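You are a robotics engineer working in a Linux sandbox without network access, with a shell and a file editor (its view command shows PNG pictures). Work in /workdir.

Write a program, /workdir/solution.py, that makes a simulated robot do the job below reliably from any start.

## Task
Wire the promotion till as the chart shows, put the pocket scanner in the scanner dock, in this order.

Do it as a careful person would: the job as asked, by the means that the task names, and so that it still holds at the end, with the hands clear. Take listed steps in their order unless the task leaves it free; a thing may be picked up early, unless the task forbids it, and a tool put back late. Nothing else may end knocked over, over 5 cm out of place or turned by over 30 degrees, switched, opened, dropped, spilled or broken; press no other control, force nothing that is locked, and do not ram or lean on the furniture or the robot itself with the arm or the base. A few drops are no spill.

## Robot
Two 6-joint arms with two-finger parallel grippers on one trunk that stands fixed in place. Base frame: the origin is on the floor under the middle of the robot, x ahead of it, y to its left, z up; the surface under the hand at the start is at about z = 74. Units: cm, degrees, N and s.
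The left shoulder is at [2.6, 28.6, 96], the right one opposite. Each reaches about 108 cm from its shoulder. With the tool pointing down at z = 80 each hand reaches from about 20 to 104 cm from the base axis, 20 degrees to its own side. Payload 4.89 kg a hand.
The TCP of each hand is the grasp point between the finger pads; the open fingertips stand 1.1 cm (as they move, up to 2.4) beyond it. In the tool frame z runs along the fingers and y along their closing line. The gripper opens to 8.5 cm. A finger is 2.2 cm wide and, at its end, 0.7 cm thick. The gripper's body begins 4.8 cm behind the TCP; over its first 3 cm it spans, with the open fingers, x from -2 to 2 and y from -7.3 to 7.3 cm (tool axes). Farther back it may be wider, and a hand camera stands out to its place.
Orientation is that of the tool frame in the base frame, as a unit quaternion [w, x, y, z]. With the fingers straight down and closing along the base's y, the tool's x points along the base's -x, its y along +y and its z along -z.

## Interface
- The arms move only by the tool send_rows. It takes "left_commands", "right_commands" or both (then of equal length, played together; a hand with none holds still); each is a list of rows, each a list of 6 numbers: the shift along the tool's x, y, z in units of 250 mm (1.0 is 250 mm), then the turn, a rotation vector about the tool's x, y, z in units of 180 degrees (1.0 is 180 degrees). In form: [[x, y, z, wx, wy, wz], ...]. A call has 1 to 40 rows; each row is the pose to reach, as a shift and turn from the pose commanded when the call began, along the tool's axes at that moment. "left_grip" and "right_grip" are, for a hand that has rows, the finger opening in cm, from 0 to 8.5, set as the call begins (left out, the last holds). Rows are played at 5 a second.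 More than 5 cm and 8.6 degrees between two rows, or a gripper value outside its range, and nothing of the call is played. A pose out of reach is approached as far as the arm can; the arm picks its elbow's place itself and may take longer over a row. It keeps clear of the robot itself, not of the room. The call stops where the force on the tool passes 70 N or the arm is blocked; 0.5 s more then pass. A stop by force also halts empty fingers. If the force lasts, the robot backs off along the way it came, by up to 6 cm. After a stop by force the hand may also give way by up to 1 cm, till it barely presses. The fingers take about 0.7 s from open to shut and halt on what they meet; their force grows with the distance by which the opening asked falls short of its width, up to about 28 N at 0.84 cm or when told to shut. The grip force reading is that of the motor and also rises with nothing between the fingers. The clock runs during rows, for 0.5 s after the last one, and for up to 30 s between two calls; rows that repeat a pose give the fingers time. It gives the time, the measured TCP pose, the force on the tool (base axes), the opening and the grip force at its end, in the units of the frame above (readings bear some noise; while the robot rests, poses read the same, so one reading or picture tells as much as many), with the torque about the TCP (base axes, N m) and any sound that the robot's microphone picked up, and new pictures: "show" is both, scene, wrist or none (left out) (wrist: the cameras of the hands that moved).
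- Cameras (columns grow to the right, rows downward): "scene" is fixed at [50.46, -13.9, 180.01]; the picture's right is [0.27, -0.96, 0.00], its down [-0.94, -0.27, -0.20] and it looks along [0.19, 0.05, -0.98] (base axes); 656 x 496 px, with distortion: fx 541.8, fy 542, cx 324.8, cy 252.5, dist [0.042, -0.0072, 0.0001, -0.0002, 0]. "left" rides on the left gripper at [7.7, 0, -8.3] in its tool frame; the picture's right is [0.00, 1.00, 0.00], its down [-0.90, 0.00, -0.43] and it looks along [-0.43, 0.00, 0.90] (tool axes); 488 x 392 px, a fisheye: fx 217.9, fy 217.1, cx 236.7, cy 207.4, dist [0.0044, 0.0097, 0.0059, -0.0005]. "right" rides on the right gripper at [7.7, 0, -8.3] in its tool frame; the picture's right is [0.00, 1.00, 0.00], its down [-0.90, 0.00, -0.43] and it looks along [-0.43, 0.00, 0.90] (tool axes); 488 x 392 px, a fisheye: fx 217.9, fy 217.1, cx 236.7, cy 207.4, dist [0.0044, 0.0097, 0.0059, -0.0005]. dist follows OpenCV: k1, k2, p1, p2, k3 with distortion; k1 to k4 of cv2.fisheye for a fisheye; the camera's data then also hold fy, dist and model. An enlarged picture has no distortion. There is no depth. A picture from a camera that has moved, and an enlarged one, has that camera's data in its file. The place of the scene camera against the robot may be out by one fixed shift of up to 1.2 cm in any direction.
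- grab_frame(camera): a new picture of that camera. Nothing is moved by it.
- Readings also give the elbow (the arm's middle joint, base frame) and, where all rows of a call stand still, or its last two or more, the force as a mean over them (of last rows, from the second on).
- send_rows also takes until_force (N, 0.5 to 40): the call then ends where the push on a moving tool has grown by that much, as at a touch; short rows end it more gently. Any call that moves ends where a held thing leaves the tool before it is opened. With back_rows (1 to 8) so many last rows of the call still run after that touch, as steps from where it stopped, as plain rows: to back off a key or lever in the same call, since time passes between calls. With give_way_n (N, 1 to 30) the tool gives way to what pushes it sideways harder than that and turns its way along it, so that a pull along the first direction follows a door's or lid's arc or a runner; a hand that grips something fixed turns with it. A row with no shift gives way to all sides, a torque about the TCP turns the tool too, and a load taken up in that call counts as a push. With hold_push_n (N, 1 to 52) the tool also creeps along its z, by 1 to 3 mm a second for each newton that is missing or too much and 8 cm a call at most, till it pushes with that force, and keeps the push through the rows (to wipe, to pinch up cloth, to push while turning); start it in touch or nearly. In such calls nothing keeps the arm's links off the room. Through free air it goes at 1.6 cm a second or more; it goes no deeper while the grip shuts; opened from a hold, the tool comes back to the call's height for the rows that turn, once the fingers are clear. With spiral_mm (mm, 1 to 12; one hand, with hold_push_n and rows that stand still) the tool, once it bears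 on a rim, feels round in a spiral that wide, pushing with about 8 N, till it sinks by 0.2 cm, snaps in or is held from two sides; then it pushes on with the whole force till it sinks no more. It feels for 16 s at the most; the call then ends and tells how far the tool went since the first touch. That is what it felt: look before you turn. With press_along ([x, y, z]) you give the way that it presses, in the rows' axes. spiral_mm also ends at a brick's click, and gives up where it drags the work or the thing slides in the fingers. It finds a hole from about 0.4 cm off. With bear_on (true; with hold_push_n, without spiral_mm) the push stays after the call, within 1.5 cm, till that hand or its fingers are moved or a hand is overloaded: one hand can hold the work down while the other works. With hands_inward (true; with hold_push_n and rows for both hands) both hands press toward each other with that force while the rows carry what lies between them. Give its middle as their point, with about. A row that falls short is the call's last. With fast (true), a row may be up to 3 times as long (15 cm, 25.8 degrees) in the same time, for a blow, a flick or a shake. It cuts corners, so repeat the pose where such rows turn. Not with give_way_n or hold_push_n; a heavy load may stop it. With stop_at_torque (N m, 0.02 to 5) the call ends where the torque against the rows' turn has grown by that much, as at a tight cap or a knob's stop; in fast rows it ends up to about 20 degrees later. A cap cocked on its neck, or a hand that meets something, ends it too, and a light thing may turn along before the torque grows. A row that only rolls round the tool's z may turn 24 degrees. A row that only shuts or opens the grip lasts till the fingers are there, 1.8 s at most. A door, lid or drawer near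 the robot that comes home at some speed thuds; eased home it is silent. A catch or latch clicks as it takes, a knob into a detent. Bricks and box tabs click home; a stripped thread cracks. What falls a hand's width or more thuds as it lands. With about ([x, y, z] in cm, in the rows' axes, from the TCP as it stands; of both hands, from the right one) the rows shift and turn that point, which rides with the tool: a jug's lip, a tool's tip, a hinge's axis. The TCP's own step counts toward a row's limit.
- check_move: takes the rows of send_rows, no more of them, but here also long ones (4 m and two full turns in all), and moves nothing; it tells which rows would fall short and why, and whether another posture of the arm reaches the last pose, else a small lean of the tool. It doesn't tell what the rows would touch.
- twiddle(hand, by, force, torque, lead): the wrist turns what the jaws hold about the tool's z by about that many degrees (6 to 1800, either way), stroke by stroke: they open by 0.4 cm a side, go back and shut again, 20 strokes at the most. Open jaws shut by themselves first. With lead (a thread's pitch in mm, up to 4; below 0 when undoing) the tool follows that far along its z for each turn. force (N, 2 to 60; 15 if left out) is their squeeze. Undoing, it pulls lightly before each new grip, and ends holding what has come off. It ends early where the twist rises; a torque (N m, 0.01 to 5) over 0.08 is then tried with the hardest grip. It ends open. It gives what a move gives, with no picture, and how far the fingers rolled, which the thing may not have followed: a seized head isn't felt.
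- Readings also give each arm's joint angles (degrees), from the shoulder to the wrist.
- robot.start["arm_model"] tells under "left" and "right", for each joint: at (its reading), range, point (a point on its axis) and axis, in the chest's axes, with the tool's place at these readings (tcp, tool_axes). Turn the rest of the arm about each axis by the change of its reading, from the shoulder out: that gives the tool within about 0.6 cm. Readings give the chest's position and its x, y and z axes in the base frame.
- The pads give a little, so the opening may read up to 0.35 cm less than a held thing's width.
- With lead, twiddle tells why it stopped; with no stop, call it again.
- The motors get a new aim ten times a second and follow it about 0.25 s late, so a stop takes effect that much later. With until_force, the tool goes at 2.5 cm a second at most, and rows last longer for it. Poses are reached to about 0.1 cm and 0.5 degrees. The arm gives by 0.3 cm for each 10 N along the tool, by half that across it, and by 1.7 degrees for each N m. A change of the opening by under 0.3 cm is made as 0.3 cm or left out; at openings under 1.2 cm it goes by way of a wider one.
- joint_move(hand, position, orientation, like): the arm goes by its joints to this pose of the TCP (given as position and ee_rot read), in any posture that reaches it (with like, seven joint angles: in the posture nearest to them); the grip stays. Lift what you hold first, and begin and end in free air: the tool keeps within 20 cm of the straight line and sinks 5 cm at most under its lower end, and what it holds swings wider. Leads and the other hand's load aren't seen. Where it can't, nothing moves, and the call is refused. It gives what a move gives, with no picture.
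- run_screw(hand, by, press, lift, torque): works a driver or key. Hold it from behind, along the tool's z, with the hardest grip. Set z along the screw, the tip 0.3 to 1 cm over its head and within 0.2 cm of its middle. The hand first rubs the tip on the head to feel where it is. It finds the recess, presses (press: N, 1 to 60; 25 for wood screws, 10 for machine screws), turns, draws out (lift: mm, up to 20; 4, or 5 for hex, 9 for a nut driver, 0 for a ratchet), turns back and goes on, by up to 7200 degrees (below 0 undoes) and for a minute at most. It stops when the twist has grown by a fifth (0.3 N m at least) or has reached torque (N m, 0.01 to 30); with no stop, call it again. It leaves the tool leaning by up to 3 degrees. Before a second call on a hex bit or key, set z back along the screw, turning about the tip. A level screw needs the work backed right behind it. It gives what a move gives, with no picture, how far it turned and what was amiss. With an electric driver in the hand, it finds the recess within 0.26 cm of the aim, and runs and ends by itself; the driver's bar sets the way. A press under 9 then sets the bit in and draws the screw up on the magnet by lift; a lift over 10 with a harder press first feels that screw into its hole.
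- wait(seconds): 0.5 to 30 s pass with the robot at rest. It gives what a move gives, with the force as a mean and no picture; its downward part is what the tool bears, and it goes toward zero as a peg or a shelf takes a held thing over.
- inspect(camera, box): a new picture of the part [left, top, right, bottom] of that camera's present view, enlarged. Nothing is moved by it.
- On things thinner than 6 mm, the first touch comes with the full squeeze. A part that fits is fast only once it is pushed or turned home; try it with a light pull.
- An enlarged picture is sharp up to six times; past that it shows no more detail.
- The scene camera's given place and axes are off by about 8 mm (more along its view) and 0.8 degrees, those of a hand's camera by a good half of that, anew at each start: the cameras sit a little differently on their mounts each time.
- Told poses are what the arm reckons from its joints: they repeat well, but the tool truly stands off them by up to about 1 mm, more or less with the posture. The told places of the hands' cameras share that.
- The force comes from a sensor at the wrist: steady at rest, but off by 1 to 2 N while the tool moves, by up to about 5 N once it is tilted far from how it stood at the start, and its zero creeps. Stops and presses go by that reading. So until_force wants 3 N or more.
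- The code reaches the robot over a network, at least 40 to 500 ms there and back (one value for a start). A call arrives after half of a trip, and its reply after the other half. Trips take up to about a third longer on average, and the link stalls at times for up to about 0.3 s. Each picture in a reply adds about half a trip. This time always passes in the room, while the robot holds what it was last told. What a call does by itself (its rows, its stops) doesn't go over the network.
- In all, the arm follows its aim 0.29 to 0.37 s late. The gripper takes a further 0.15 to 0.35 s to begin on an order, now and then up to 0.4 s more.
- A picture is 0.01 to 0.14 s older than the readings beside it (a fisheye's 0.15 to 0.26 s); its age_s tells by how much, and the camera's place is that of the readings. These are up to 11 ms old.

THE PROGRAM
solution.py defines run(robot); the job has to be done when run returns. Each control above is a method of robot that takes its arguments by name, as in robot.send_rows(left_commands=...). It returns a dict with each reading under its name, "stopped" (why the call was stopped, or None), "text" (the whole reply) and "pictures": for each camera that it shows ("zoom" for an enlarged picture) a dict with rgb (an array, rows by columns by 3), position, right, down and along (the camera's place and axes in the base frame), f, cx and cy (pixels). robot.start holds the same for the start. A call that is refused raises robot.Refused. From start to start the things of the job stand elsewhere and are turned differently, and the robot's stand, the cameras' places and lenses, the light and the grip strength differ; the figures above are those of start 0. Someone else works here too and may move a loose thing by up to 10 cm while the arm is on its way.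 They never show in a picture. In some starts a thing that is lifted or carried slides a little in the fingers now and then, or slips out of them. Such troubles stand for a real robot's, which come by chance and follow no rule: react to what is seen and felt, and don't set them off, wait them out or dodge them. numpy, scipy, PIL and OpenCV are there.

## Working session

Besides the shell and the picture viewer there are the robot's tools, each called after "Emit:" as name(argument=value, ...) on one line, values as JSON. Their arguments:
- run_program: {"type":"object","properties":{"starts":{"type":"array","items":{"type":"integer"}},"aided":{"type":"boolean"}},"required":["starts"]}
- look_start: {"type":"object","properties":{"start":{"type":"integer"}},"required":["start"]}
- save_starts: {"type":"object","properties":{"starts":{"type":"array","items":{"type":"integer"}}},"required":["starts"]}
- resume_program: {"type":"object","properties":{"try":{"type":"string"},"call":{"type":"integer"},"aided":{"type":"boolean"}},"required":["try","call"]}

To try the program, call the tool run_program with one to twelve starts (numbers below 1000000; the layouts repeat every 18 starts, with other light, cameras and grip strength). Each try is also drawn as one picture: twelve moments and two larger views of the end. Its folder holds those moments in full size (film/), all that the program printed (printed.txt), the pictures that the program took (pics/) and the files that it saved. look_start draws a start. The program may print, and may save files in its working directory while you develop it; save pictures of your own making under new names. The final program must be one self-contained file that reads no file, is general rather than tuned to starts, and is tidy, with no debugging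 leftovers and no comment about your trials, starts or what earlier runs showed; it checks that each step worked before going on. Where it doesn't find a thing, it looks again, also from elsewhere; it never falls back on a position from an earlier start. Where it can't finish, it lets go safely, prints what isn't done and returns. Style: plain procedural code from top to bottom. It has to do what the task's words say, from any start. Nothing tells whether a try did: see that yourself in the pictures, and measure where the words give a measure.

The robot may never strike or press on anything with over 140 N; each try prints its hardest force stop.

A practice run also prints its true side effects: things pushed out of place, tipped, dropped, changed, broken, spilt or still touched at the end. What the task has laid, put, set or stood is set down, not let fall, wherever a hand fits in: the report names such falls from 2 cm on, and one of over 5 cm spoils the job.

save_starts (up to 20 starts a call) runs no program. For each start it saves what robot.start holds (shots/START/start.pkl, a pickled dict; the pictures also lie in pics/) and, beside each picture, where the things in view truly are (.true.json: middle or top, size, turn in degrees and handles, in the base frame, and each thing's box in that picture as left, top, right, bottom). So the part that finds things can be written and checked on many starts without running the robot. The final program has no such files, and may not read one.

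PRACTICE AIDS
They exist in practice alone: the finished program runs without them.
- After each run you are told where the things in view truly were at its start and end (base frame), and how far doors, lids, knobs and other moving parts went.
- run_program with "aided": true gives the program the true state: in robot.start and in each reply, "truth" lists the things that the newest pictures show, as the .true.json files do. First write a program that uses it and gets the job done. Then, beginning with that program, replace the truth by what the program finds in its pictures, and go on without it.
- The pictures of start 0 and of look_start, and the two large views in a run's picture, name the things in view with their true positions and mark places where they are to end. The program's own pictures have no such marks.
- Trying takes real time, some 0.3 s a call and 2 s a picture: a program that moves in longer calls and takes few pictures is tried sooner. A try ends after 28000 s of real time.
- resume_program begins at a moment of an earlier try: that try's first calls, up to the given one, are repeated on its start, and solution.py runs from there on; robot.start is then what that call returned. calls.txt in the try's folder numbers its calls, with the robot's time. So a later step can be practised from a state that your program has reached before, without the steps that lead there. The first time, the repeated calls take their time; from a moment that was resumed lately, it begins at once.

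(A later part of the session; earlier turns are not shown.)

Emit:
run_program(starts=[0,4,7,1,12,17], aided=true)

```text
start 0: the program ran to its end; ended at 900 s after 555 calls; force stops 0; side effects: none; picture: runs/009_start0/film.png
truly, at the start (base frame, cm): yellow lead middle [64.3, 16.2, 74.5]; yellow plug middle [72.2, 13.5, 74.6], turned -67.0 degrees; yellow plug middle [68.0, 23.5, 74.6], turned -70.0 degrees; blue lead middle [64.2, 22.3, 74.3]; blue plug middle [71.8, 8.9, 74.6], turned -91.0 degrees; blue plug middle [74.5, 34.9, 74.6], turned -93.0 degrees; green lead middle [56.8, 22.0, 70.5]; green plug middle [67.7, 2.3, 74.9], turned -95.0 degrees; green plug middle [66.5, 42.5, 74.9], turned -81.0 degrees; white lead middle [64.8, -16.7, 74.2]; white plug middle [74.7, 0.0, 74.6], turned -90.0 degrees; white plug middle [74.4, -33.3, 74.6], turned -91.0 degrees; red lead middle [66.4, -24.6, 74.4]; red plug middle [67.8, -14.9, 74.6], turned -55.0 degrees; red plug middle [75.9, -28.0, 74.6], turned -66.0 degrees; pocket scanner middle [75.3, -44.3, 79.0], turned 90.0 degrees
truly, at the end (base frame, cm): yellow lead middle [73.5, 16.9, 76.6]; yellow plug middle [79.7, 11.4, 77.0], turned -90.0 degrees; yellow plug middle [79.8, 22.5, 77.0], turned -90.0 degrees; blue lead middle [70.7, 20.3, 75.4]; blue plug middle [79.5, 7.2, 77.0], turned -90.0 degrees; blue plug middle [79.6, 33.5, 77.0], turned -90.0 degrees; green lead middle [67.6, 23.2, 75.0]; green plug middle [79.6, 3.0, 77.1], turned -90.0 degrees; green plug middle [79.6, 44.0, 77.0], turned -90.0 degrees; white lead middle [69.8, -17.8, 75.1]; white plug middle [79.5, -1.2, 77.1], turned -90.0 degrees; white plug middle [79.5, -34.5, 77.0], turned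 -90.0 degrees; red lead middle [73.2, -12.4, 76.5]; red plug middle [79.5, -5.4, 77.0], turned -90.0 degrees; red plug middle [79.5, -19.5, 77.0], turned -90.0 degrees; pocket scanner middle [85.6, -34.5, 81.6], turned 90.0 degrees

start 4: the program ran to its end; ended at 1336 s after 882 calls; force stops 0; side effects: none; picture: runs/009_start4/film.png
truly, at the start (base frame, cm): yellow lead middle [64.4, 21.1, 74.3]; yellow plug middle [71.0, 16.0, 74.6], turned -86.0 degrees; yellow plug middle [70.2, 27.1, 74.6], turned -86.0 degrees; blue lead middle [60.9, 24.5, 74.5]; blue plug middle [71.0, 11.5, 74.6], turned -89.0 degrees; blue plug middle [68.6, 37.8, 74.6], turned -89.0 degrees; green lead middle [61.5, 28.5, 74.2]; green plug middle [72.2, 7.9, 74.6], turned -91.0 degrees; green plug middle [73.2, 48.8, 74.6], turned -91.0 degrees; white lead middle [60.6, -15.5, 74.2]; white plug middle [66.5, 2.9, 74.6], turned -77.0 degrees; white plug middle [73.7, -29.6, 74.6], turned -77.0 degrees; red lead middle [65.5, -10.2, 74.3]; red plug middle [70.6, -2.2, 74.6], turned -81.0 degrees; red plug middle [72.9, -16.2, 74.6], turned -81.0 degrees; pocket scanner middle [76.4, -7.4, 79.0], turned -2.0 degrees
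truly, at the end (base frame, cm): yellow lead middle [70.9, 23.2, 75.5]; yellow plug middle [73.4, 15.4, 74.6], turned -116.0 degrees; yellow plug middle [79.7, 27.5, 77.0], turned -90.0 degrees; blue lead middle [67.3, 26.1, 74.9]; blue plug middle [72.5, 12.3, 74.6], turned -93.0 degrees; blue plug middle [79.6, 38.5, 77.0], turned -90.0 degrees; green lead middle [67.6, 28.3, 75.1]; green plug middle [79.6, 8.0, 77.0], turned -90.0 degrees; green plug middle [79.6, 49.0, 77.1], turned -90.0 degrees; white lead middle [64.1, -12.6, 74.2]; white plug middle [72.5, 3.8, 74.6], turned -91.0 degrees; white plug middle [74.8, -29.4, 74.6], turned -90.0 degrees; red lead middle [73.2, -7.5, 76.5]; red plug middle [79.6, -0.4, 77.0], turned -90.0 degrees; red plug middle [79.5, -14.5, 77.0], turned -90.0 degrees; pocket scanner middle [90.2, -45.1, 79.0], turned -91.0 degrees

start 7: the program ran to its end; ended at 1001 s after 668 calls; force stops 0; side effects: none; picture: runs/009_start7/film.png
truly, at the start (base frame, cm): yellow lead middle [67.7, 24.8, 74.3]; yellow plug middle [74.9, 20.6, 74.6], turned -78.0 degrees; yellow plug middle [72.6, 31.5, 74.6], turned -78.0 degrees; blue lead middle [64.8, 23.0, 74.3]; blue plug middle [77.0, 12.7, 74.6], turned -75.0 degrees; blue plug middle [70.0, 38.1, 74.6], turned -75.0 degrees; green lead middle [58.5, 31.9, 73.8]; green plug middle [65.7, 9.6, 74.6], turned -101.0 degrees; green plug middle [73.6, 49.8, 74.6], turned -101.0 degrees; white lead middle [66.9, -11.1, 74.2]; white plug middle [76.5, 5.6, 74.6], turned -90.0 degrees; white plug middle [76.8, -27.7, 74.6], turned -90.0 degrees; red lead middle [64.4, -16.2, 74.6]; red plug middle [68.6, -7.7, 74.7], turned -75.0 degrees; red plug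 middle [72.4, -21.3, 74.6], turned -75.0 degrees; pocket scanner middle [86.7, -39.7, 79.0], turned 173.0 degrees
truly, at the end (base frame, cm): yellow lead middle [73.5, 21.9, 76.6]; yellow plug middle [79.8, 16.4, 77.0], turned -90.0 degrees; yellow plug middle [79.8, 27.5, 77.0], turned -90.0 degrees; blue lead middle [70.7, 25.3, 75.3]; blue plug middle [79.6, 12.1, 77.0], turned -90.0 degrees; blue plug middle [79.6, 38.5, 77.0], turned -90.0 degrees; green lead middle [65.2, 29.0, 74.6]; green plug middle [72.4, 7.9, 74.6], turned -90.0 degrees; green plug middle [79.6, 49.0, 77.0], turned -90.0 degrees; white lead middle [66.9, -12.9, 74.7]; white plug middle [72.5, 3.8, 74.6], turned -92.0 degrees; white plug middle [79.5, -29.5, 77.0], turned -90.0 degrees; red lead middle [73.1, -7.5, 77.1]; red plug middle [79.5, -0.4, 77.1], turned -90.0 degrees; red plug middle [79.5, -14.5, 77.1], turned -90.0 degrees; pocket scanner middle [86.7, -39.7, 79.0], turned 173.0 degrees

start 1: the program ran to its end; ended at 1001 s after 634 calls; force stops 0; side effects: none; picture: runs/009_start1/film.png
truly, at the start (base frame, cm): yellow lead middle [74.0, 34.3, 74.3]; yellow plug middle [79.8, 28.4, 74.6], turned -93.0 degrees; yellow plug middle [80.6, 39.5, 74.6], turned -94.0 degrees; blue lead middle [74.5, 38.3, 74.3]; blue plug middle [79.2, 23.8, 74.6], turned -104.0 degrees; blue plug middle [87.1, 47.8, 74.6], turned -109.0 degrees; green lead middle [70.7, 36.7, 74.3]; green plug middle [85.7, 18.5, 74.6], turned -81.0 degrees; green plug middle [78.4, 58.9, 74.6], turned -80.0 degrees; white lead middle [75.9, -3.7, 74.3]; white plug middle [85.7, 12.8, 74.6], turned -90.0 degrees; white plug middle [85.6, -20.5, 74.6], turned -90.0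 degrees; red lead middle [76.2, 3.5, 74.3]; red plug middle [86.3, 3.8, 74.6], turned -131.0 degrees; red plug middle [75.6, -5.2, 74.6], turned -129.0 degrees; pocket scanner middle [80.0, -26.0, 79.0], turned 63.0 degrees
truly, at the end (base frame, cm): yellow lead middle [81.1, 33.0, 75.3]; yellow plug middle [83.2, 24.5, 74.6], turned -123.0 degrees; yellow plug middle [89.8, 37.5, 77.0], turned -90.0 degrees; blue lead middle [80.5, 35.3, 75.5]; blue plug middle [89.6, 22.2, 77.0], turned -90.0 degrees; blue plug middle [89.6, 48.5, 77.0], turned -90.0 degrees; green lead middle [79.3, 37.2, 75.1]; green plug middle [89.6, 18.0, 77.0], turned -90.0 degrees; green plug middle [89.6, 59.0, 77.1], turned -90.0 degrees; white lead middle [81.3, -3.6, 75.6]; white plug middle [89.6, 13.8, 77.0], turned -90.0 degrees; white plug middle [89.5, -19.5, 77.0], turned -90.0 degrees; red lead middle [83.2, 2.5, 76.3]; red plug middle [89.5, 9.5, 77.0], turned -90.0 degrees; red plug middle [89.5, -4.5, 77.0], turned -90.0 degrees; pocket scanner middle [101.3, -34.6, 79.0], turned 90.0 degrees

start 12: the program ran to its end; ended at 1805 s after 934 calls; force stops 0; side effects: none; picture: runs/009_start12/film.png
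truly, at the start (base frame, cm): yellow lead middle [66.3, 28.4, 74.3]; yellow plug middle [73.9, 24.9, 74.6], turned -73.0 degrees; yellow plug middle [70.7, 35.5, 74.6], turned -73.0 degrees; blue lead middle [64.9, 30.6, 74.3]; blue plug middle [76.5, 19.7, 74.6], turned -78.0 degrees; blue plug middle [70.9, 45.4, 74.6], turned -78.0 degrees; green lead middle [57.1, 37.0, 72.2]; green plug middle [65.3, 15.1, 74.7], turned -101.0 degrees; green plug middle [71.2, 55.5, 74.6], turned -94.0 degrees; white lead middle [59.9, -8.0, 74.2]; white plug middle [65.9, 10.3, 74.6], turned -78.0 degrees; white plug middle [72.9, -22.3, 74.6], turned -78.0 degrees; red lead middle [65.4, -9.0, 74.3]; red plug middle [67.0, 0.3, 74.6], turned -57.0 degrees; red plug middle [74.6, -11.5, 74.6], turned -57.0 degrees; pocket scanner middle [80.8, -0.6, 79.0], turned 128.0 degrees
truly, at the end (base frame, cm): yellow lead middle [70.8, 28.5, 75.4]; yellow plug middle [73.7, 21.4, 74.6], turned -109.0 degrees; yellow plug middle [79.7, 32.5, 77.0], turned -90.0 degrees; blue lead middle [68.9, 31.0, 74.9]; blue plug middle [76.6, 19.4, 74.6], turned -79.0 degrees; blue plug middle [79.6, 43.4, 77.1], turned -90.0 degrees; green lead middle [67.6, 33.3, 75.0]; green plug middle [79.6, 13.0, 77.0], turned -90.0 degrees; green plug middle [79.6, 54.0, 77.1], turned -90.0 degrees; white lead middle [69.8, -7.7, 75.2]; white plug middle [79.5, 8.7, 77.0], turned -90.0 degrees; white plug middle [79.5, -24.5, 77.0], turned -91.0 degrees; red lead middle [73.2, -2.5, 76.6]; red plug middle [79.5, 4.5, 77.1], turned -90.0 degrees; red plug middle [79.5, -9.5, 77.0], turned -90.0 degrees; pocket scanner middle [91.6, -39.5, 79.0], turned -90.0 degrees

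start 17: the program ran to its end; ended at 1353 s after 712 calls; force stops 0; side effects: none; picture: runs/009_start17/film.png
truly, at the start (base frame, cm): yellow lead middle [75.7, 27.4, 74.3]; yellow plug middle [82.6, 22.5, 74.6], turned -84.0 degrees; yellow plug middle [81.3, 33.7, 74.6], turned -82.0 degrees; blue lead middle [72.4, 32.2, 74.3]; blue plug middle [80.7, 19.4, 74.6], turned -89.0 degrees; blue plug middle [82.7, 45.2, 74.6], turned -85.0 degrees; green lead middle [70.0, 35.5, 74.2]; green plug middle [77.3, 13.1, 74.6], turned -101.0 degrees; green plug middle [85.3, 53.3, 74.6], turned -101.0 degrees; white lead middle [81.8, -20.2, 74.2]; white plug middle [86.3, -1.4, 74.6], turned -73.0 degrees; white plug middle [96.0, -33.3, 74.6], turned -73.0 degrees; red lead middle [74.6, -3.2, 74.4]; red plug middle [81.2, 3.7, 74.6], turned -91.0 degrees; red plug middle [80.8, -10.4, 74.7], turned -91.0 degrees; pocket scanner middle [86.2, -18.0, 79.0], turned 18.0 degrees
truly, at the end (base frame, cm): yellow lead middle [81.6, 27.7, 75.7]; yellow plug middle [85.3, 20.4, 74.6], turned -108.0 degrees; yellow plug middle [89.8, 32.4, 77.0], turned -90.0 degrees; blue lead middle [80.7, 30.3, 75.3]; blue plug middle [89.6, 17.1, 77.0], turned -90.0 degrees; blue plug middle [89.6, 43.5, 77.0], turned -90.0 degrees; green lead middle [77.6, 33.6, 75.0]; green plug middle [89.6, 13.0, 77.1], turned -90.0 degrees; green plug middle [89.6, 54.0, 77.0], turned -90.0 degrees; white lead middle [80.5, -8.8, 75.3]; white plug middle [89.5, 8.7, 77.1], turned -90.0 degrees; white plug middle [87.7, -24.9, 74.6], turned -90.0 degrees; red lead middle [83.1, -2.5, 76.4]; red plug middle [89.5, 4.5, 77.0], turned -90.0 degrees; red plug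 middle [89.4, -9.5, 77.1], turned -90.0 degrees; pocket scanner middle [100.6, -39.2, 79.0], turned 90.0 degrees
```

```bash
cd /workdir; cat > fails.py <<'E'
import sys,re
# prints the blocks of wire_end calls that needed more than one go
for f in sys.argv[2:]:
    L=open(f).read().split('\n'); blk=[]
    print('==',f)
    for l in L:
        blk.append(l)
        if '] wire_end' in l:
            n=sum('measure_socket' in x for x in blk)
            if n>1 or 'False' in l or any('press_home' in x for x in blk):
                i=next(k for k,x in enumerate(blk) if 'measure_socket' in x)
                print('--',l,n,'goes'); print('\n'.join(re.sub(r"the (till's )?|right |left ","",x)[:210] for x in blk[i:i+int(sys.argv[1])]))
            blk=[]
E
python3 fails.py 9 runs/009_start{0,4,7,1}/printed.txt
```

```text
== runs/009_start0/printed.txt
-- [167|271] wire_end the card reader/yellow the till's CARD socket/yellow -> True  2 goes
[108|175] measure_socket card reader/yellow -> True <[80.95 22.5  77.  ] [0.  0.  0.1]>
[111|179] find_plug card reader/yellow CARD socket/yellow -> <[68.6  23.46 74.6 ] [ 0.   0.  52.5]> 
[115|184]   fit009 fit_lying_plug yellow <[68.6  23.61 74.58] [ 0.1  0.5 54. ]> share 1.00 n1 0.0s ERR [-0.01  0.03 -0.02] yaw -0.0 tilt 90 z [74.0, 75.2]
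[118|187]   fit010 fit_lying_plug yellow <[68.61 23.61 74.6 ] [ 0.1  0.2 54. ]> share 1.00 n1 0.0s ERR [-0.    0.03  0.  ] yaw -0.0 tilt 90 z [74.0, 75.2]
[120|191]    send 5 [] at [68.1, 22.92, 76.71] F [-0.1, 0.0, 0.3] gap 2.67 0.1
[121|193] pick_plug yellow -> <[-0.3   0.    2.26] [-179.7  -14.8  179.7]> 1.59
[124|198]   fit011 fit_held_plug yellow <[76.18 22.55 76.84] [ 0.2 -3.6  0. ]> share 0.68 n1 0.1s ERR [ 0.13  0.05 -0.15] yaw 0.0 tilt 90 z [76.4, 77.7]
[124|198] fit_held_plug yellow -> <[-0.37  0.05  2.49] [-180.   -11.1  180. ]> 
[124|198] slid? [0.26 0.46] False
-- [410|663] wire_end the scanner dock/white the till's SCAN socket/white -> True  3 goes
[309|502] measure_socket scanner dock/white -> True <[ 80.84 -34.61  77.  ] [ 0.   0.  -0.2]>
[312|506] find_plug scanner dock/white SCAN socket/white -> <[ 74.61 -33.48  74.6 ] [0. 0. 0.]> 
[316|510]   fit039 fit_lying_plug white <[ 74.84 -33.4   74.63] [-1.6 -2.7 -1.1]> share 0.75 n1 0.0s ERR [ 0.39 -0.1   0.03] yaw -0.1 tilt 90 z [74.0, 75.2]
[316|510]   fit040 fit_lying_plug white <[ 74.32 -33.38  74.61] [-0.3  1.1 -1. ]> share 0.98 n9 0.3s ERR [-0.13 -0.08  0.01] yaw -0.0 tilt 90 z [74.0, 75.2]
[319|513]   fit041 fit_lying_plug white <[ 74.26 -33.39  74.61] [-0.1  0.6 -1. ]> share 0.95 n1 0.0s ERR [-0.19 -0.09  0.01] yaw -0.0 tilt 90 z [74.0, 75.2]
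[321|517]    send 5 [] at [73.4, -33.39, 76.74] F [0.1, 0.0, 0.0] gap 2.64 0.0
[322|519] pick_plug white -> <[-0.31  0.    2.28] [ 179.8  -14.7 -180. ]> 1.59
[325|523]   fit042 fit_held_plug white <[ 76.72 -34.64  76.68] [-0.2 -4.9 -0.2]> share 0.54 n1 0.1s ERR [ 0.27 -0.04 -0.32] yaw -0.2 tilt 91 z [76.4, 77.7]
[325|523] fit_held_plug white -> <[-0.6  -0.04  2.71] [ 180.   -10.2 -180. ]> 
== runs/009_start4/printed.txt
-- [194|300] wire_end the till's CARD socket/yellow the card reader/yellow -> False  5 goes
[78|134] measure_socket CARD socket/yellow -> True <[81.05 16.38 77.  ] [ 0.   0.  -0.1]>
[81|138] find_plug CARD socket/yellow card reader/yellow -> <[70.88 15.9  74.6 ] [0. 0. 0.]> 
[85|142]   fit005 fit_lying_plug yellow <[70.93 16.07 74.59] [ 0.2 -0.4  4.1]> share 1.00 n1 0.0s ERR [ 0.08  0.09 -0.01] yaw 0.1 tilt 90 z [74.0, 75.2]
[88|144]   fit006 fit_lying_plug yellow <[70.91 16.04 74.58] [ 0.2 -0.3  4.1]> share 1.00 n1 0.0s ERR [ 0.06  0.05 -0.02] yaw 0.1 tilt 90 z [74.0, 75.2]
[90|148]    send 5 [] at [70.05, 15.95, 76.76] F [-2.4, 0.6, -0.5] gap 2.69 0.1
[91|150] pick_plug yellow -> <[-0.25  0.    2.31] [-179.8  -15.2  180. ]> 1.61
[94|154]   fit007 fit_held_plug yellow <[76.35 16.38 76.84] [ 0.  -1.6 -0. ]> share 0.66 n1 0.0s ERR [ 0.19 -0.02 -0.15] yaw -0.0 tilt 90 z [76.4, 77.6]
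[94|154] fit_held_plug yellow -> <[-0.37 -0.    2.48] [-180.   -13.6 -179.9]> 
[94|154] slid? [0.02 0.02] False
-- [360|540] wire_end the till's DISPLAY socket/blue the customer display/blue -> False  5 goes
[244|375] measure_socket DISPLAY socket/blue -> True <[81.07 12.18 77.  ] [ 0.   0.  -0.1]>
[247|379] find_plug DISPLAY socket/blue customer display/blue -> <[71.22 11.43 74.6 ] [0. 0. 0.]> 
[251|383]   fit027 fit_lying_plug blue <[71.13 11.57 74.62] [0.3 0.3 1.2]> share 1.00 n1 0.0s ERR [0.08 0.07 0.02] yaw 0.2 tilt 90 z [74.0, 75.2]
[254|385]   fit028 fit_lying_plug blue <[71.1  11.56 74.6 ] [0.2 0.2 1.1]> share 0.99 n1 0.0s ERR [0.05 0.06 0.  ] yaw 0.1 tilt 90 z [74.0, 75.2]
[256|389]    send 5 [] at [70.28, 11.52, 76.73] F [-2.1, 0.6, -0.5] gap 2.71 0.0
[257|391] pick_plug blue -> <[-0.26  0.    2.26] [-179.9  -14.8  179.7]> 1.61
[260|395]   fit029 fit_held_plug blue <[76.71 12.26 76.88] [-0.3 -2.  -0.3]> share 0.63 n1 0.0s ERR [ 0.16 -0.04 -0.12] yaw -0.3 tilt 90 z [76.4, 77.6]
[260|395] fit_held_plug blue -> <[-0.38  0.    2.4 ] [ 180.   -12.6 -179.9]> 
[260|395] slid? [0.14 0.11] False
-- [683|1037] wire_end the scanner dock/white the till's SCAN socket/white -> False  5 goes
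[496|753] measure_socket scanner dock/white -> True <[ 80.77 -29.51  77.  ] [ 0.   0.  -0.1]>
[499|757] find_plug scanner dock/white SCAN socket/white -> <[ 73.61 -29.51  74.6 ] [ 0.  0. 15.]> 
[503|762]   fit062 fit_lying_plug white <[ 74.1  -29.39  74.65] [-1.7 -2.5 12.5]> share 0.77 n1 0.0s ERR [0.35 0.2  0.05] yaw -0.5 tilt 90 z [74.0, 75.2]
[503|762]   fit063 fit_lying_plug white <[ 73.6  -29.49  74.63] [-0.1  1.9 12.6]> share 0.97 n9 0.4s ERR [-0.15  0.09  0.03] yaw -0.4 tilt 90 z [74.0, 75.2]
[506|764]   fit064 fit_lying_plug white <[ 73.72 -29.47  74.76] [-1.  -1.  12.6]> share 0.75 n1 0.1s ERR [-0.03  0.12  0.16] yaw -0.4 tilt 90 z [74.0, 75.2]
[506|764]   fit065 fit_lying_plug white <[ 73.52 -29.52  74.66] [ 0.8  2.1 12.6]> share 0.97 n9 0.3s ERR [-0.23  0.07  0.06] yaw -0.4 tilt 90 z [74.0, 75.2]
[508|769]    send 5 [] at [72.78, -29.71, 76.7] F [-0.4, -1.1, 0.3] gap 2.71 0.1
[509|771] pick_plug white -> <[-0.28 -0.    2.18] [179.9 -14.9 179.9]> 1.61
[512|774]   fit066 fit_held_plug white <[ 76.77 -29.53  76.6 ] [ 0.1 -9.  -0.2]> share 0.52 n1 0.1s ERR [ 0.22  0.07 -0.41] yaw 0.8 tilt 92 z [76.3, 77.7]
-- [804|1214] wire_end the till's SCAN socket/white the scanner dock/white -> False  5 goes
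[688|1048] measure_socket SCAN socket/white -> True <[81.02  3.79 77.  ] [ 0.   0.  -0.1]>
[691|1052] find_plug SCAN socket/white scanner dock/white -> <[66.53  2.84 74.6 ] [0.  0.  7.5]> 
[695|1056]   fit094 fit_lying_plug white <[66.58  2.99 74.64] [ 0.   1.  10.9]> share 1.00 n1 0.0s ERR [ 0.03 -0.02  0.04] yaw -0.1 tilt 90 z [74.0, 75.2]
[698|1059]   fit095 fit_lying_plug white <[66.56  2.99 74.64] [ 0.1  1.1 10.9]> share 1.00 n1 0.0s ERR [ 0.01 -0.02  0.04] yaw -0.1 tilt 90 z [74.0, 75.2]
[700|1063]    send 5 [] at [65.78, 2.89, 76.76] F [-1.7, 0.4, -0.9] gap 2.71 0.1
[701|1064] pick_plug white -> <[-0.25 -0.    2.28] [-180.   -15.2  179.8]> 1.61
[704|1069]   fit096 fit_held_plug white <[76.83  3.8  76.64] [-0.1 -6.9 -0.6]> share 0.53 n1 0.1s ERR [ 0.38  0.   -0.26] yaw -0.6 tilt 91 z [76.2, 77.6]
[704|1069] fit_held_plug white -> <[-0.46  0.04  2.62] [ 180.    -8.2 -179.9]> 
[704|1069] slid? [0.16 0.33] False
== runs/009_start7/printed.txt
-- [359|533] wire_end the till's BELL socket/green the call bell/green -> False  5 goes
[241|365] measure_socket BELL socket/green -> True <[80.91  7.97 77.  ] [ 0.  0. -0.]>
[244|369] find_plug BELL socket/green call bell/green -> <[65.66  9.66 74.6 ] [ 0.   0.  -7.5]> 
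[248|373]   fit030 fit_lying_plug green <[65.64  9.56 74.61] [  0.1   0.3 -10.9]> share 1.00 n1 0.0s ERR [-0.06 -0.04  0.01] yaw 0.1 tilt 90 z [74.0, 75.2]
[251|375]   fit031 fit_lying_plug green <[65.66  9.57 74.61] [  0.2   0.  -10.8]> share 1.00 n1 0.0s ERR [-0.04 -0.03  0.01] yaw 0.2 tilt 90 z [74.0, 75.2]
[253|380]    send 5 [] at [64.82, 9.69, 76.75] F [0.5, -0.8, 0.1] gap 2.72 0.0
[254|381] pick_plug green -> <[-0.27  0.    2.31] [ 179.9  -15.1 -179.7]> 1.6
[259|388]   fit032 fit_held_plug green <[76.39  7.96 76.93] [-0.2 -1.8  0.1]> share 0.72 n1 0.0s ERR [-0.01 -0.04 -0.07] yaw 0.1 tilt 90 z [76.4, 77.6]
[259|388] fit_held_plug green -> <[-0.34  0.02  2.42] [-180.   -13.4  180. ]> 
[259|388] slid? [0.11 0.09] False
-- [527|785] wire_end the till's SCAN socket/white the scanner dock/white -> False  5 goes
[409|619] measure_socket SCAN socket/white -> True <[80.91  3.77 77.  ] [ 0.   0.  -0.1]>
[412|623] find_plug SCAN socket/white scanner dock/white -> <[76.35  5.45 74.6 ] [0.  0.  7.5]> 
[416|627]   fit052 fit_lying_plug white <[76.47  5.53 74.64] [-0.7  1.1  4.6]> share 0.99 n1 0.0s ERR [-0.08  0.03  0.05] yaw -0.4 tilt 90 z [74.0, 75.2]
[419|629]   fit053 fit_lying_plug white <[76.39  5.57 74.66] [-0.4  1.3  4.5]> share 0.98 n1 0.0s ERR [-0.16  0.06  0.06] yaw -0.5 tilt 90 z [74.0, 75.2]
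[421|633]    send 5 [] at [75.62, 5.53, 76.72] F [-0.3, -0.8, 0.5] gap 2.72 0.0
[422|635] pick_plug white -> <[-0.27 -0.    2.23] [-179.7  -15.3  179.7]> 1.6
[427|642]   fit054 fit_held_plug white <[76.72  3.88 76.72] [-0.1 -4.9 -0.5]> share 0.49 n1 0.1s ERR [ 0.17  0.08 -0.19] yaw -0.5 tilt 91 z [76.3, 77.6]
[427|642] fit_held_plug white -> <[-0.47  0.06  2.56] [ 180.   -10.3 -180. ]> 
[427|642] slid? [0.22 0.33] False
-- [636|949] wire_end the receipt printer/red the till's PRINT socket/red -> True  3 goes
[536|801] measure_socket receipt printer/red -> True <[ 81.09 -14.7   77.  ] [ 0.  0. -0.]>
[539|805] find_plug receipt printer/red PRINT socket/red -> <[ 72.87 -21.6   74.6 ] [ 0.  0. 30.]> 
[543|809]   fit067 fit_lying_plug red <[ 72.98 -21.65  74.62] [-0.   3.5 25.9]> share 1.00 n1 0.0s ERR [ 0.13 -0.07 -0.07] yaw -0.1 tilt 86 z [73.9, 75.4]
[546|812]   fit068 fit_lying_plug red <[ 72.94 -21.69  74.67] [-0.1  3.6 25.8]> share 1.00 n1 0.0s ERR [ 0.1  -0.12 -0.03] yaw -0.2 tilt 86 z [73.9, 75.4]
[548|816]    send 5 [] at [72.3, -22.03, 76.75] F [0.4, 1.1, 1.0] gap 2.72 0.0
[549|817] pick_plug red -> <[-0.29  0.    2.19] [-179.7  -15.  -179.7]> 1.6
[554|824]   fit069 fit_held_plug red <[ 76.72 -14.87  76.93] [-0.7 -1.6  0.3]> share 0.43 n1 0.1s ERR [ 0.17 -0.17 -0.07] yaw 0.3 tilt 90 z [76.4, 77.7]
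[554|824]   fit070 fit_held_plug red <[ 76.62 -14.86  77.29] [-0.8 15.   0. ]> share 0.47 n9 0.4s ERR [ 0.07 -0.16  0.3 ] yaw 0.0 tilt 90 z [76.4, 77.7]
[554|824] fit_held_plug red -> <[-0.36 -0.12  1.95] [ 180.   -29.9 -180. ]> 
== runs/009_start1/printed.txt
-- [215|339] wire_end the card reader/yellow the till's CARD socket/yellow -> True  4 goes
[77|129] measure_socket card reader/yellow -> True <[90.86 37.44 77.  ] [ 0.   0.  -0.1]>
[80|133] find_plug card reader/yellow CARD socket/yellow -> <[80.43 39.49 74.6 ] [0. 0. 0.]> 
[84|137]   fit005 fit_lying_plug yellow <[80.41 39.48 74.55] [ 0.6 -1.  -4.4]> share 0.99 n1 0.0s ERR [-0.04 -0.03 -0.05] yaw -0.4 tilt 90 z [74.0, 75.2]
[87|139]   fit006 fit_lying_plug yellow <[80.38 39.47 74.53] [ 0.4 -0.8 -4.4]> share 0.99 n1 0.0s ERR [-0.07 -0.04 -0.07] yaw -0.4 tilt 90 z [74.0, 75.2]
[89|144]    send 5 [] at [79.41, 39.48, 76.76] F [-0.8, 0.6, 1.2] gap 2.71 0.0
[90|146] pick_plug yellow -> <[-0.25  0.    2.3 ] [-179.8  -15.2 -179.6]> 1.6
[95|152]   fit007 fit_held_plug yellow <[86.12 37.46 76.78] [-0.  -1.5  0.3]> share 0.62 n1 0.0s ERR [ 0.07 -0.04 -0.22] yaw 0.3 tilt 89 z [76.3, 77.6]
[95|152] fit_held_plug yellow -> <[-0.41  0.04  2.56] [-180.   -13.8 -180. ]> 
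[95|152] slid? [0.25 0.12] False
-- [300|453] wire_end the till's CARD socket/yellow the card reader/yellow -> False  5 goes
[219|345] measure_socket CARD socket/yellow -> True <[90.88 26.35 77.  ] [ 0.   0.  -0.1]>
[222|349] find_plug CARD socket/yellow card reader/yellow -> <[82.95 24.68 74.6 ] [  0.   0. -30.]> 
[226|354]   fit026 fit_lying_plug yellow <[82.97 24.53 74.52] [  0.   -2.1 -32.2]> share 0.99 n1 0.0s ERR [-0.1  -0.05 -0.07] yaw -0.2 tilt 90 z [74.0, 75.2]
[229|356]   fit027 fit_lying_plug yellow <[82.95 24.52 74.53] [  0.3  -1.1 -32.1]> share 1.00 n1 0.0s ERR [-0.12 -0.06 -0.07] yaw -0.1 tilt 90 z [74.0, 75.2]
[231|360]    send 5 ['STOP6 force on tool '] at [82.14, 25.02, 77.36] F [-1.2, 0.5, 2.0] gap 2.68 0.1
[232|361] pick_plug yellow -> None 2.68
[236|368] measure_socket CARD socket/yellow -> True <[90.86 26.38 77.  ] [ 0.   0.  -0.1]>
[239|372] find_plug CARD socket/yellow card reader/yellow -> <[82.95 24.61 74.6 ] [  0.   0. -30.]> 
[243|377]   fit028 fit_lying_plug yellow <[82.98 24.52 74.51] [ -0.   -2.1 -32.3]> share 0.99 n1 0.0s ERR [-0.1  -0.06 -0.08] yaw -0.3 tilt 90 z [74.0, 75.2]
```

```bash
cd /workdir && cat > brief.py <<'E'
import sys,re
for f in sys.argv[1:]:
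    print('==',f.split('/')[1]); out=''
    for l in open(f).read().split('\n'):
        m=re.match(r'\[(\d+)\|\d+\] +(\w+)',l)
        if not m:
            if l.strip(): print(l[:300])
            continue
        k=m[2]; r=l.split('->')[-1].strip()
        if k=='measure_socket':
            if out: print(out)
            out=f"{m[1]} "+re.search(r"(\w+)( socket)?/(\w)",l).expand(r"\1/\3")+(' NOSOCK' if 'False' in r else '')
        elif k=='find_plug' and r=='None': out+=' NOPLUG'
        elif k=='pick_plug' and r.startswith('None'): out+=' NOPICK'
        elif k=='slid?' and 'True' in l: out+=' SLID'
        elif k=='fit_held_plug' and r=='None': out+=' NOHELD'
        elif k=='depth_to_go': out+=f' d{r}'
        elif k=='send':
            u=re.search(r'send \w+ (\d*) ?\[(.*)\] at (\[.*?\]) F (\[.*?\])',l)
            if 'snap' in l: out+=' snap'
            if 'left the' in l or 'held thing' in l: out+=' LEFT'
            elif u[1]=='' and 'STOP' in l: out+=' STOP'+u[2]
            elif u[1] and 'STOP' in l: out+=f" |{u[1]}"+(u[4].replace(' ','') if u[1]=='5' else '')
            elif u[1] and u[1]!='5': out+=f" -{u[1]}"+u[4].replace(' ','')
        elif k=='push_in': out+=' '+r.split()[0].upper()
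        elif k=='check_socket': out+=' chk'+r
        elif k=='press_home': out+=' PRESS'
        elif k.endswith('_scanner') and not k.startswith('fit'): out+=f' {k[:-8]}:'+r[:1]
    print(out)
E
python3 brief.py runs/009_start{0,4,7,1,12,17}/printed.txt | cut -c1-220
```

```text
== 009_start0
 find:T -4[0.5,1.3,0.5] pick:< |6 stand:T find:T clear:T
76 CARD/y |5[-1.0,-0.9,-0.1] d1.01 snap -22[-8.1,-0.4,0.8] HOME chk0.02
108 reader/y |5[-0.1,-0.6,0.8] d1.08 d0.97 |5[-0.5,-0.4,0.0] d1.32 d1.04 |22 MISSED -4[0.8,-0.4,1.2]
141 reader/y |5[-0.9,-0.5,0.3] d1.02 snap -22[-9.4,-2.0,1.6] HOME chk-0.01
175 display/b |5[-0.3,0.0,0.8] d0.97 d0.76 snap -22[-11.5,-0.7,2.6] HOME chk-0.01
205 DISPLAY/b |5[-1.2,-0.8,-0.2] d0.83 d0.71 |5[-0.3,0.3,1.9] d1.02 d0.85 snap -22[-10.1,-0.3,4.0] HOME chk-0.03
246 BELL/g |5[-1.3,0.2,-0.3] d0.72 snap -22[-16.5,1.6,1.7] HOME chk-0.04
276 bell/g |5[-0.3,-2.8,-0.4] d0.99 d0.83 snap -22[-13.2,-4.0,2.4] HOME chk0.04
309 dock/w |5[-0.8,0.5,-0.4] d0.80 d0.28 |5[-0.9,-0.7,-0.5] d0.97 d0.91 |5[-1.5,-0.1,-0.4] d0.78 d0.34 |5[-1.1,0.1,-0.3] d1.02 |22 MISSED |4
350 dock/w |5[-0.5,0.3,-0.4] d0.81 d0.89 |22 MISSED |4
379 dock/w |5[-0.6,0.6,-0.6] d0.86 d0.51 |5[-0.4,0.3,-0.1] d0.91 d0.51 snap -22[-15.3,1.2,3.4] HOME chk-0.04
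414 SCAN/w |5[-1.0,0.5,-0.4] d0.80 d0.52 |5[-0.3,-0.3,-0.4] d0.91 d0.54 snap -22[-15.1,-1.5,4.4] HOME chk-0.10
455 printer/r |5[-1.8,0.2,-1.0] d0.73 d0.63 |5[-0.7,0.0,1.6] d1.10 d0.78 snap -22[-13.3,-1.5,5.1] HOME chk-0.01
The till is wired and the scanner is in its dock.
491 PRINT/r |5[-1.7,0.5,-0.7] d0.82 d0.62 |5[-1.2,-0.3,-0.6] d1.04 d0.84 |5[-1.0,-0.1,-0.4] d0.76 d0.60 |5[-0.3,-0.1,-0.3] d1.02 snap -22[-14.4,-0.8,4.3] HOME chk0.00 find:T -4[0.0,0.0,0.0] pick:< |6 stand:T dock:T
== 009_start4
 find:T -4[-0.9,-0.5,-0.4] pick:< |6 stand:T find:T clear:T
78 CARD/y MISSED -4[-2.0,0.8,-0.7]
102 CARD/y MISSED -4[-2.3,0.6,-0.1]
126 CARD/y MISSED -4[-1.8,0.5,0.0]
150 CARD/y MISSED -4[-2.6,0.8,0.2]
174 CARD/y MISSED -4[-1.7,0.2,-0.7]
198 reader/y |5[-2.8,1.0,0.6] d1.12 d0.99 |5[-2.0,0.5,0.0] d1.30 d1.10 |5[-3.2,0.4,1.8] d1.27 d1.05 |5[-1.8,-0.3,-0.9] d1.35 snap -22[-9.8,-0.1,3.1] HOME chk0.03
244 DISPLAY/b MISSED -4[-1.8,0.5,-0.7]
268 DISPLAY/b MISSED -4[-1.9,0.2,-0.1]
292 DISPLAY/b MISSED -4[-1.8,0.3,-0.5]
316 DISPLAY/b MISSED |4
340 DISPLAY/b MISSED -4[-1.6,-0.1,-0.3]
364 display/b |5[-3.9,0.6,-0.6] d0.70 d0.63 |5[-1.9,0.4,2.6] d1.10 d0.86 snap -22[-12.9,-0.6,5.7] HOME chk-0.02
404 BELL/g |5[-2.8,-0.2,-0.9] d0.95 d0.86 |5[-2.3,0.2,0.7] d0.98 d0.83 |5[-2.0,0.9,0.8] d1.01 d0.84 |5[-2.8,0.4,0.1] d0.99 snap -22[-16.7,3.2,3.1] HOME chk-0.05
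448 bell/g |5[-2.9,0.6,-0.5] d0.76 d0.55 |5[-2.0,0.1,-1.2] d1.17 d0.84 |5[-3.4,-0.9,0.9] d0.90 d0.72 |5[-4.0,0.4,1.5] d1.07 snap -22[-19.0,0.0,6.3] HOME chk-0.07
496 dock/w |5[-1.6,-0.8,-0.4] d0.79 d0.28 |5[-0.6,-0.8,0.7] d1.05 d0.63 |5[-0.8,-1.4,1.6] d0.80 d0.44 |5[-1.1,-0.7,0.2] d0.96 |22 MISSED |4
536 dock/w |5[-2.3,-1.7,-0.2] d0.69 d0.29 |5[-0.6,-0.5,-0.3] d1.07 d0.66 |5[-0.6,-1.2,-0.4] d0.88 d0.53 |22 MISSED |4
574 dock/w |5[-1.7,-1.5,-0.3] d0.78 d0.28 |5[-0.7,-0.9,-0.2] d1.05 d0.58 |5[-0.8,-1.4,0.0] d0.86 d0.55 |22 MISSED |4
611 dock/w |5[-1.5,-0.7,0.3] d0.78 d0.31 |5[-1.2,-1.0,0.0] d1.04 d0.58 |5[-1.0,-0.5,0.4] d0.91 d0.53 |22 MISSED |4
649 dock/w |5[-1.1,-0.5,-0.3] d0.72 d0.27 |5[-0.6,-0.3,-0.3] d1.05 d0.63 |5[-0.2,-1.8,-0.7] d0.85 d0.49 |22 MISSED |4
688 SCAN/w MISSED |4
712 SCAN/w MISSED -4[-1.6,0.2,-0.3]
736 SCAN/w MISSED |4
760 SCAN/w MISSED -4[-1.2,0.7,-0.5]
784 SCAN/w MISSED |4
813 printer/r |5[-0.8,-1.0,-0.5] d0.70 d0.75 snap -22[-18.2,-1.0,4.2] HOME chk-0.05
Not done: the yellow lead is not in the till's CARD socket; the blue lead is not in the till's DISPLAY socket; the white lead is not in the till's SCAN socket; the white lead is not in the scanner dock; the scanner is no
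846 PRINT/r |5[-1.3,-0.8,-0.3] d0.73 d0.61 |5[-1.8,-0.6,0.5] d0.91 d0.64 |5[0.3,-0.8,1.5] d0.99 d0.76 snap -22[-13.9,-3.4,5.8] HOME chk0.01
== 009_start7
 find:T clear:T
54 CARD/y |5[-1.2,-1.6,-0.7] d0.97 snap -22[-11.2,-1.8,-0.4] HOME chk-0.03
86 reader/y |5[-2.1,-1.0,-1.1] d0.89 snap -22[-12.8,-1.3,1.1] HOME chk0.01
122 DISPLAY/b |5[-1.4,-0.9,-0.3] d0.76 d0.68 |5[-2.0,-0.6,1.7] d0.90 d0.68 |5[-1.0,-1.4,0.9] d1.00 d0.83 snap -22[-13.4,-0.7,3.6] HOME chk-0.01
161 display/b |5[-1.7,-1.0,-0.1] d0.71 d0.64 |5[-0.9,-0.9,0.8] d1.08 d0.83 snap -22[-12.7,-2.1,5.2] HOME chk0.01
201 bell/g |5[-2.0,-0.2,0.5] d0.79 d0.63 |5[-0.5,-1.1,0.4] d1.19 d0.87 |5[-1.4,-0.3,1.6] d1.04 d0.88 snap -22[-10.6,-0.9,4.1] HOME chk0.01
241 BELL/g MISSED -4[-0.2,-1.1,-0.4]
267 BELL/g MISSED -4[-0.2,-1.0,-0.2]
291 BELL/g MISSED -4[-0.5,-0.5,-0.7]
315 BELL/g MISSED -4[-0.3,-0.6,0.4]
339 BELL/g MISSED -4[-0.5,-1.3,0.2]
370 dock/w |5[-0.2,1.1,0.4] d0.90 d0.82 |5[-0.7,0.8,-0.2] d0.74 d0.64 snap -22[-17.2,-0.1,2.7] HOME chk0.03
409 SCAN/w MISSED |4
435 SCAN/w MISSED -4[-0.9,-0.8,0.0]
459 SCAN/w MISSED |4
483 SCAN/w MISSED |4
507 SCAN/w MISSED -4[1.4,-1.5,0.1]
536 printer/r |5[0.8,0.5,1.9] d0.93 d1.23 |5[1.3,0.0,2.2] d0.90 d1.26 |22 MISSED |4
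571 printer/r |5[-0.8,0.8,-2.1] d0.47 |22 IN chkNone
600 printer/r |5[-0.4,0.5,0.4] d0.78 d0.71 |5[1.0,0.3,1.2] d1.10 d0.65 |5[0.2,0.5,2.2] d0.86 d0.75 snap -22[-11.2,0.7,4.4] HOME chk-0.09
Not done: the green lead is not in the till's BELL socket; the white lead is not in the till's SCAN socket; the scanner is not docked, as the wiring comes first.
640 PRINT/r |5[-0.8,0.2,0.9] d0.58 snap -22[-17.2,-1.9,2.9] HOME chk-0.04
== 009_start1
 find:T -4[-0.2,0.3,0.6] pick:< |6 stand:T find:T clear:T
77 reader/y |5[-1.4,0.8,1.4] d1.17 d0.92 |5[-1.4,0.4,2.7] d1.20 d0.88 |5[-1.3,0.2,0.0] d1.46 d1.03 |22 MISSED |4
118 reader/y |5[-0.9,0.2,3.0] d1.15 d0.84 |5[-1.2,0.6,1.0] d1.37 d0.97 |22 MISSED |4
151 reader/y |5[-2.0,0.7,2.4] d1.22 d0.98 |5[-1.0,0.6,0.4] d1.32 d1.04 |5[-1.3,-0.2,0.9] d1.30 d1.03 -22[-12.6,0.6,4.5] MISSED -4[-1.1,-0.2,1.6]
189 reader/y |5[-3.2,-0.3,1.0] d0.95 snap -22[-13.3,-0.4,2.5] HOME chk-0.07
219 CARD/y |5[-1.2,0.5,2.0] NOPICK
236 CARD/y |5[-0.8,0.1,2.4] NOPICK
253 CARD/y |5[-0.7,0.1,1.2] NOPICK
270 CARD/y |5[-1.1,0.1,2.1] NOPICK
287 CARD/y |5[-1.3,0.6,2.1] NOPICK
308 display/b |5[-2.7,0.0,0.6] d0.73 d0.55 |5[-3.2,0.1,2.5] d1.01 d0.68 |5[-1.6,0.0,2.8] d0.87 d0.63 |5[-1.3,0.1,0.3] d1.00 snap -22[-15.4,1.2,5.6] HOME chk-0.10
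352 DISPLAY/b |5[-2.8,0.6,0.2] d0.74 d0.63 |5[-2.2,0.2,3.0] d1.02 d0.78 snap -22[-15.6,1.7,5.5] HOME chk-0.03
394 BELL/g |5[-2.8,-0.1,0.7] d0.75 snap -22[-22.9,1.7,3.9] HOME chk-0.02
424 bell/g |5[-1.4,-0.5,1.7] d0.97 d0.71 |5[-1.5,0.1,2.5] d0.93 d0.66 |5[-2.7,-0.8,2.7] d0.93 d0.64 |5[-0.6,0.3,0.5] d1.02 snap -22[-15.5,-0.2,6.9] HOME chk-0.08
475 dock/w |5[-1.6,0.1,-0.6] d0.80 d0.24 |5[-0.5,-0.1,0.0] d1.02 d0.78 |5[0.0,0.0,-0.1] d0.94 d0.65 snap -22[-12.5,-1.2,2.9] HOME chk-0.04
516 SCAN/w |5[-2.9,0.3,1.0] d0.77 d0.41 |5[-0.9,1.0,0.8] d1.08 d0.92 |5[-2.7,0.4,1.3] d0.73 d0.58 |5[-1.9,1.0,2.7] d1.02 snap -22[-16.6,0.2,5.7] HOME chk-0.00
564 PRINT/r |5[-3.2,0.3,0.9] d0.74 d0.54 |5[-2.9,0.4,2.4] d1.03 d0.70 snap -22[-18.1,2.4,6.8] HOME chk-0.04
Not done: the yellow lead is not in the till's CARD socket; the scanner is not docked, as the wiring comes first.
601 printer/r |5[-1.2,0.0,-0.2] d0.73 d0.61 |5[-0.4,-0.3,0.8] d1.10 d0.85 snap -22[-11.8,-1.5,4.2] HOME chk-0.05
== 009_start12
 find:T -4[0.6,-0.2,1.6] pick:< |6 stand:T find:T clear:T
77 CARD/y MISSED -4[0.7,0.3,-1.0]
103 CARD/y MISSED |4
127 CARD/y MISSED -4[0.6,0.4,-0.4]
151 CARD/y MISSED |4
175 CARD/y MISSED -4[-0.6,0.3,-0.2]
199 reader/y |5[-0.2,1.6,0.3] d1.18 d1.11 |5[-1.1,0.4,0.7] d1.27 d1.17 |5[-0.6,-0.3,1.7] d1.28 d1.02 |5[0.4,0.7,-0.5] d1.38 -22[-20.0,1.6,5.9] MISSED |4
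242 reader/y |5[-0.6,0.4,1.5] d1.12 d1.07 |5[0.1,0.4,-0.8] d1.32 d1.23 |22 MISSED |4
276 reader/y |5[-1.3,0.8,0.9] d1.13 d1.06 |5[-0.6,0.3,1.6] d1.28 d1.20 |5[0.0,1.1,1.0] d1.30 d1.00 |5[0.4,0.4,-1.2] d1.37 |22 MISSED |4
318 reader/y |5[0.3,0.9,-0.2] d1.14 d1.01 |5[-0.1,0.3,0.1] d1.36 d1.28 |5[1.1,0.1,-0.5] d1.29 d1.25 snap -22[-8.2,2.3,3.3] HOME chk0.07
362 DISPLAY/b |5[0.9,0.0,0.3] NOPICK
379 DISPLAY/b |5[1.0,0.1,1.9] NOPICK
396 DISPLAY/b |5[1.0,0.1,0.7] NOPICK
413 DISPLAY/b |5[0.9,-0.1,0.7] NOPICK
430 DISPLAY/b |5[0.6,0.7,1.0] NOPICK
447 display/b |5[-0.5,0.4,-1.0] d0.77 d0.53 |5[0.3,0.1,-0.5] d1.05 d0.87 |5[0.2,0.6,1.9] d0.92 d0.72 |5[0.5,-0.1,3.1] d0.84 |22 MISSED |4
489 display/b |5[-0.6,-0.5,-0.1] d0.72 d0.49 |5[0.5,-0.1,-0.1] d1.06 d0.86 |5[0.6,-0.2,2.8] d0.89 d0.65 |5[-0.5,-0.4,-0.1] d0.93 |22 MISSED |4
532 display/b |5[-0.7,0.2,-0.6] d0.75 d0.51 |5[-0.1,-0.2,-0.3] d1.04 d0.87 |5[0.3,-0.3,-0.4] d0.94 d0.74 snap -22[-12.9,1.3,2.8] HOME chk-0.02
575 BELL/g |5[-0.5,0.5,0.2] d0.75 snap -22[-15.8,4.1,2.5] HOME chk-0.03
606 bell/g |5[-1.4,0.4,0.3] d0.80 d0.54 |5[-0.7,-0.2,0.0] d1.16 d0.94 |5[0.3,-0.3,0.0] d1.04 d0.97 snap -22[-10.1,0.8,2.5] HOME chk0.01
652 dock/w |5[-1.7,-0.3,0.6] d0.75 d0.72 |5[0.4,-0.1,0.0] d1.13 d0.95 |5[-0.9,0.3,-0.2] d0.66 d0.56 |5[-2.6,0.9,2.2] d1.08 snap -22[-14.1,0.4,6.1] HOME chk-0.02
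697 SCAN/w |5[-1.1,-0.1,0.8] d0.74 d0.71 |5[0.7,-0.1,0.0] d1.03 d0.89 |5[0.3,-0.8,0.0] d0.98 d0.95 snap -22[-12.6,2.2,3.8] HOME chk-0.05
744 printer/r |5[-0.5,-0.1,0.1] d0.78 d0.71 snap -22[-17.4,-1.6,2.4] HOME chk-0.00
778 PRINT/r |5[-0.9,-0.5,-0.1] d0.80 d0.54 |5[0.0,-0.8,0.0] d1.03 d0.73 |5[-0.2,-0.6,2.0] d0.91 d0.74 |22 MISSED |4
816 PRINT/r |5[-0.1,-0.2,0.0] d0.94 d0.64 |5[0.2,-0.5,0.2] d0.79 d0.55 |5[0.0,-0.8,0.5] d0.96 d0.67 |5[0.1,-0.9,-0.5] d0.91 |22 MISSED |4
857 PRINT/r |5[-0.6,-0.5,-0.3] d0.73 d0.45 |5[-0.1,-0.7,-0.2] d1.03 d0.67 |5[-0.4,-1.0,0.2] d0.91 d0.61 |22 MISSED |4
Not done: the yellow lead is not in the till's CARD socket; the blue lead is not in the till's DISPLAY socket; the scanner is not docked, as the wiring comes first.
893 PRINT/r |5[-0.8,-1.0,0.0] d0.68 d0.50 |5[0.3,-1.1,0.1] d1.10 d0.87 |5[0.4,-0.5,0.0] d0.90 d0.80 |5[-0.9,-1.0,0.4] d0.70 snap -22[-17.4,1.8,5.8] HOME chk-0.07
== 009_start17
 find:T -4[0.0,-0.6,0.0] pick:< |6 stand:T find:T clear:T
77 CARD/y |5[0.4,-0.3,0.9] NOPICK
94 CARD/y |5[0.1,-0.3,0.6] NOPICK
111 CARD/y |5[0.1,-0.8,0.9] NOPICK
128 CARD/y |5[0.2,-0.9,0.6] NOPICK
145 CARD/y |5[0.2,-0.2,1.4] NOPICK
162 reader/y |5[-0.4,-0.6,0.2] d1.18 d1.17 |5[-0.5,-0.9,1.8] d1.24 d1.16 |5[-1.3,-0.2,-3.4] d1.28 d2.08 |5[0.4,-0.5,-0.2] d1.52 |22 MISSED |4
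204 reader/y |5[-1.0,-1.0,0.0] d1.29 d1.56 |5[-0.8,-0.8,-0.2] d1.55 d1.94 |5[-0.8,-0.5,-0.6] d1.35 d1.99 |5[-0.4,-1.1,-0.5] d1.30 |22 MISSED |4
245 reader/y |5[-0.6,-0.4,-1.2] d1.10 d1.12 |5[0.2,-1.1,0.1] d1.40 d1.23 -22[-12.2,0.2,3.3] MISSED -4[0.3,-0.8,1.5]
278 reader/y |5[-1.0,-0.5,0.0] d1.00 snap -22[-10.1,0.4,1.8] HOME chk-0.04
312 display/b |5[-1.5,-0.4,0.2] d0.75 d0.61 |5[-0.8,-0.8,-0.3] d1.04 d1.04 |5[-1.5,-0.8,-0.2] d0.72 d0.73 |5[-0.2,-0.8,2.0] d1.09 snap -22[-12.9,-0.1,5.4] HOME chk0.00
357 DISPLAY/b |5[-0.2,-1.1,0.9] d0.89 d0.91 |5[0.2,-0.7,0.3] d0.93 d0.92 snap -22[-11.4,-0.3,0.7] HOME chk-0.03
399 bell/g |5[-2.1,0.8,0.1] d0.73 snap -22[-21.7,0.2,3.1] HOME chk-0.02
428 BELL/g |5[-1.7,0.7,0.9] d0.96 d0.85 |5[-0.3,-0.9,0.9] d0.98 d0.88 snap -22[-15.5,1.6,4.3] HOME chk-0.03
471 dock/w |5[-2.5,-0.2,0.1] d0.17 |22 IN chkNone
511 dock/w NOSOCK
523 dock/w NOSOCK
535 dock/w NOSOCK
547 dock/w NOSOCK
552 SCAN/w |5[-0.1,-0.6,0.4] d0.90 d0.56 |5[-0.7,-0.8,-0.2] d0.95 d0.62 |5[0.0,-1.0,1.6] d0.88 d0.58 |5[-0.5,-1.0,0.4] d0.92 |22 MISSED |4
596 SCAN/w |5[-0.1,-0.7,0.5] d0.94 d0.64 |5[-0.3,-0.9,2.3] d0.87 d0.89 snap -22[-11.1,1.3,3.9] HOME chk-0.06
637 PRINT/r |5[0.2,-0.5,0.1] d0.92 d0.80 |5[0.4,-0.9,-0.5] d0.96 d0.86 snap -22[-12.9,2.4,2.3] HOME chk-0.08
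Not done: the yellow lead is not in the till's CARD socket; the white lead is not in the scanner dock; the scanner is not docked, as the wiring comes first.
674 printer/r |5[-2.4,-1.1,1.3] d0.93 d0.59 |5[-1.1,-0.1,2.1] d0.82 d0.57 |5[-0.9,0.0,-0.4] d0.90 d0.61 snap |22 HOME chk0.04
```

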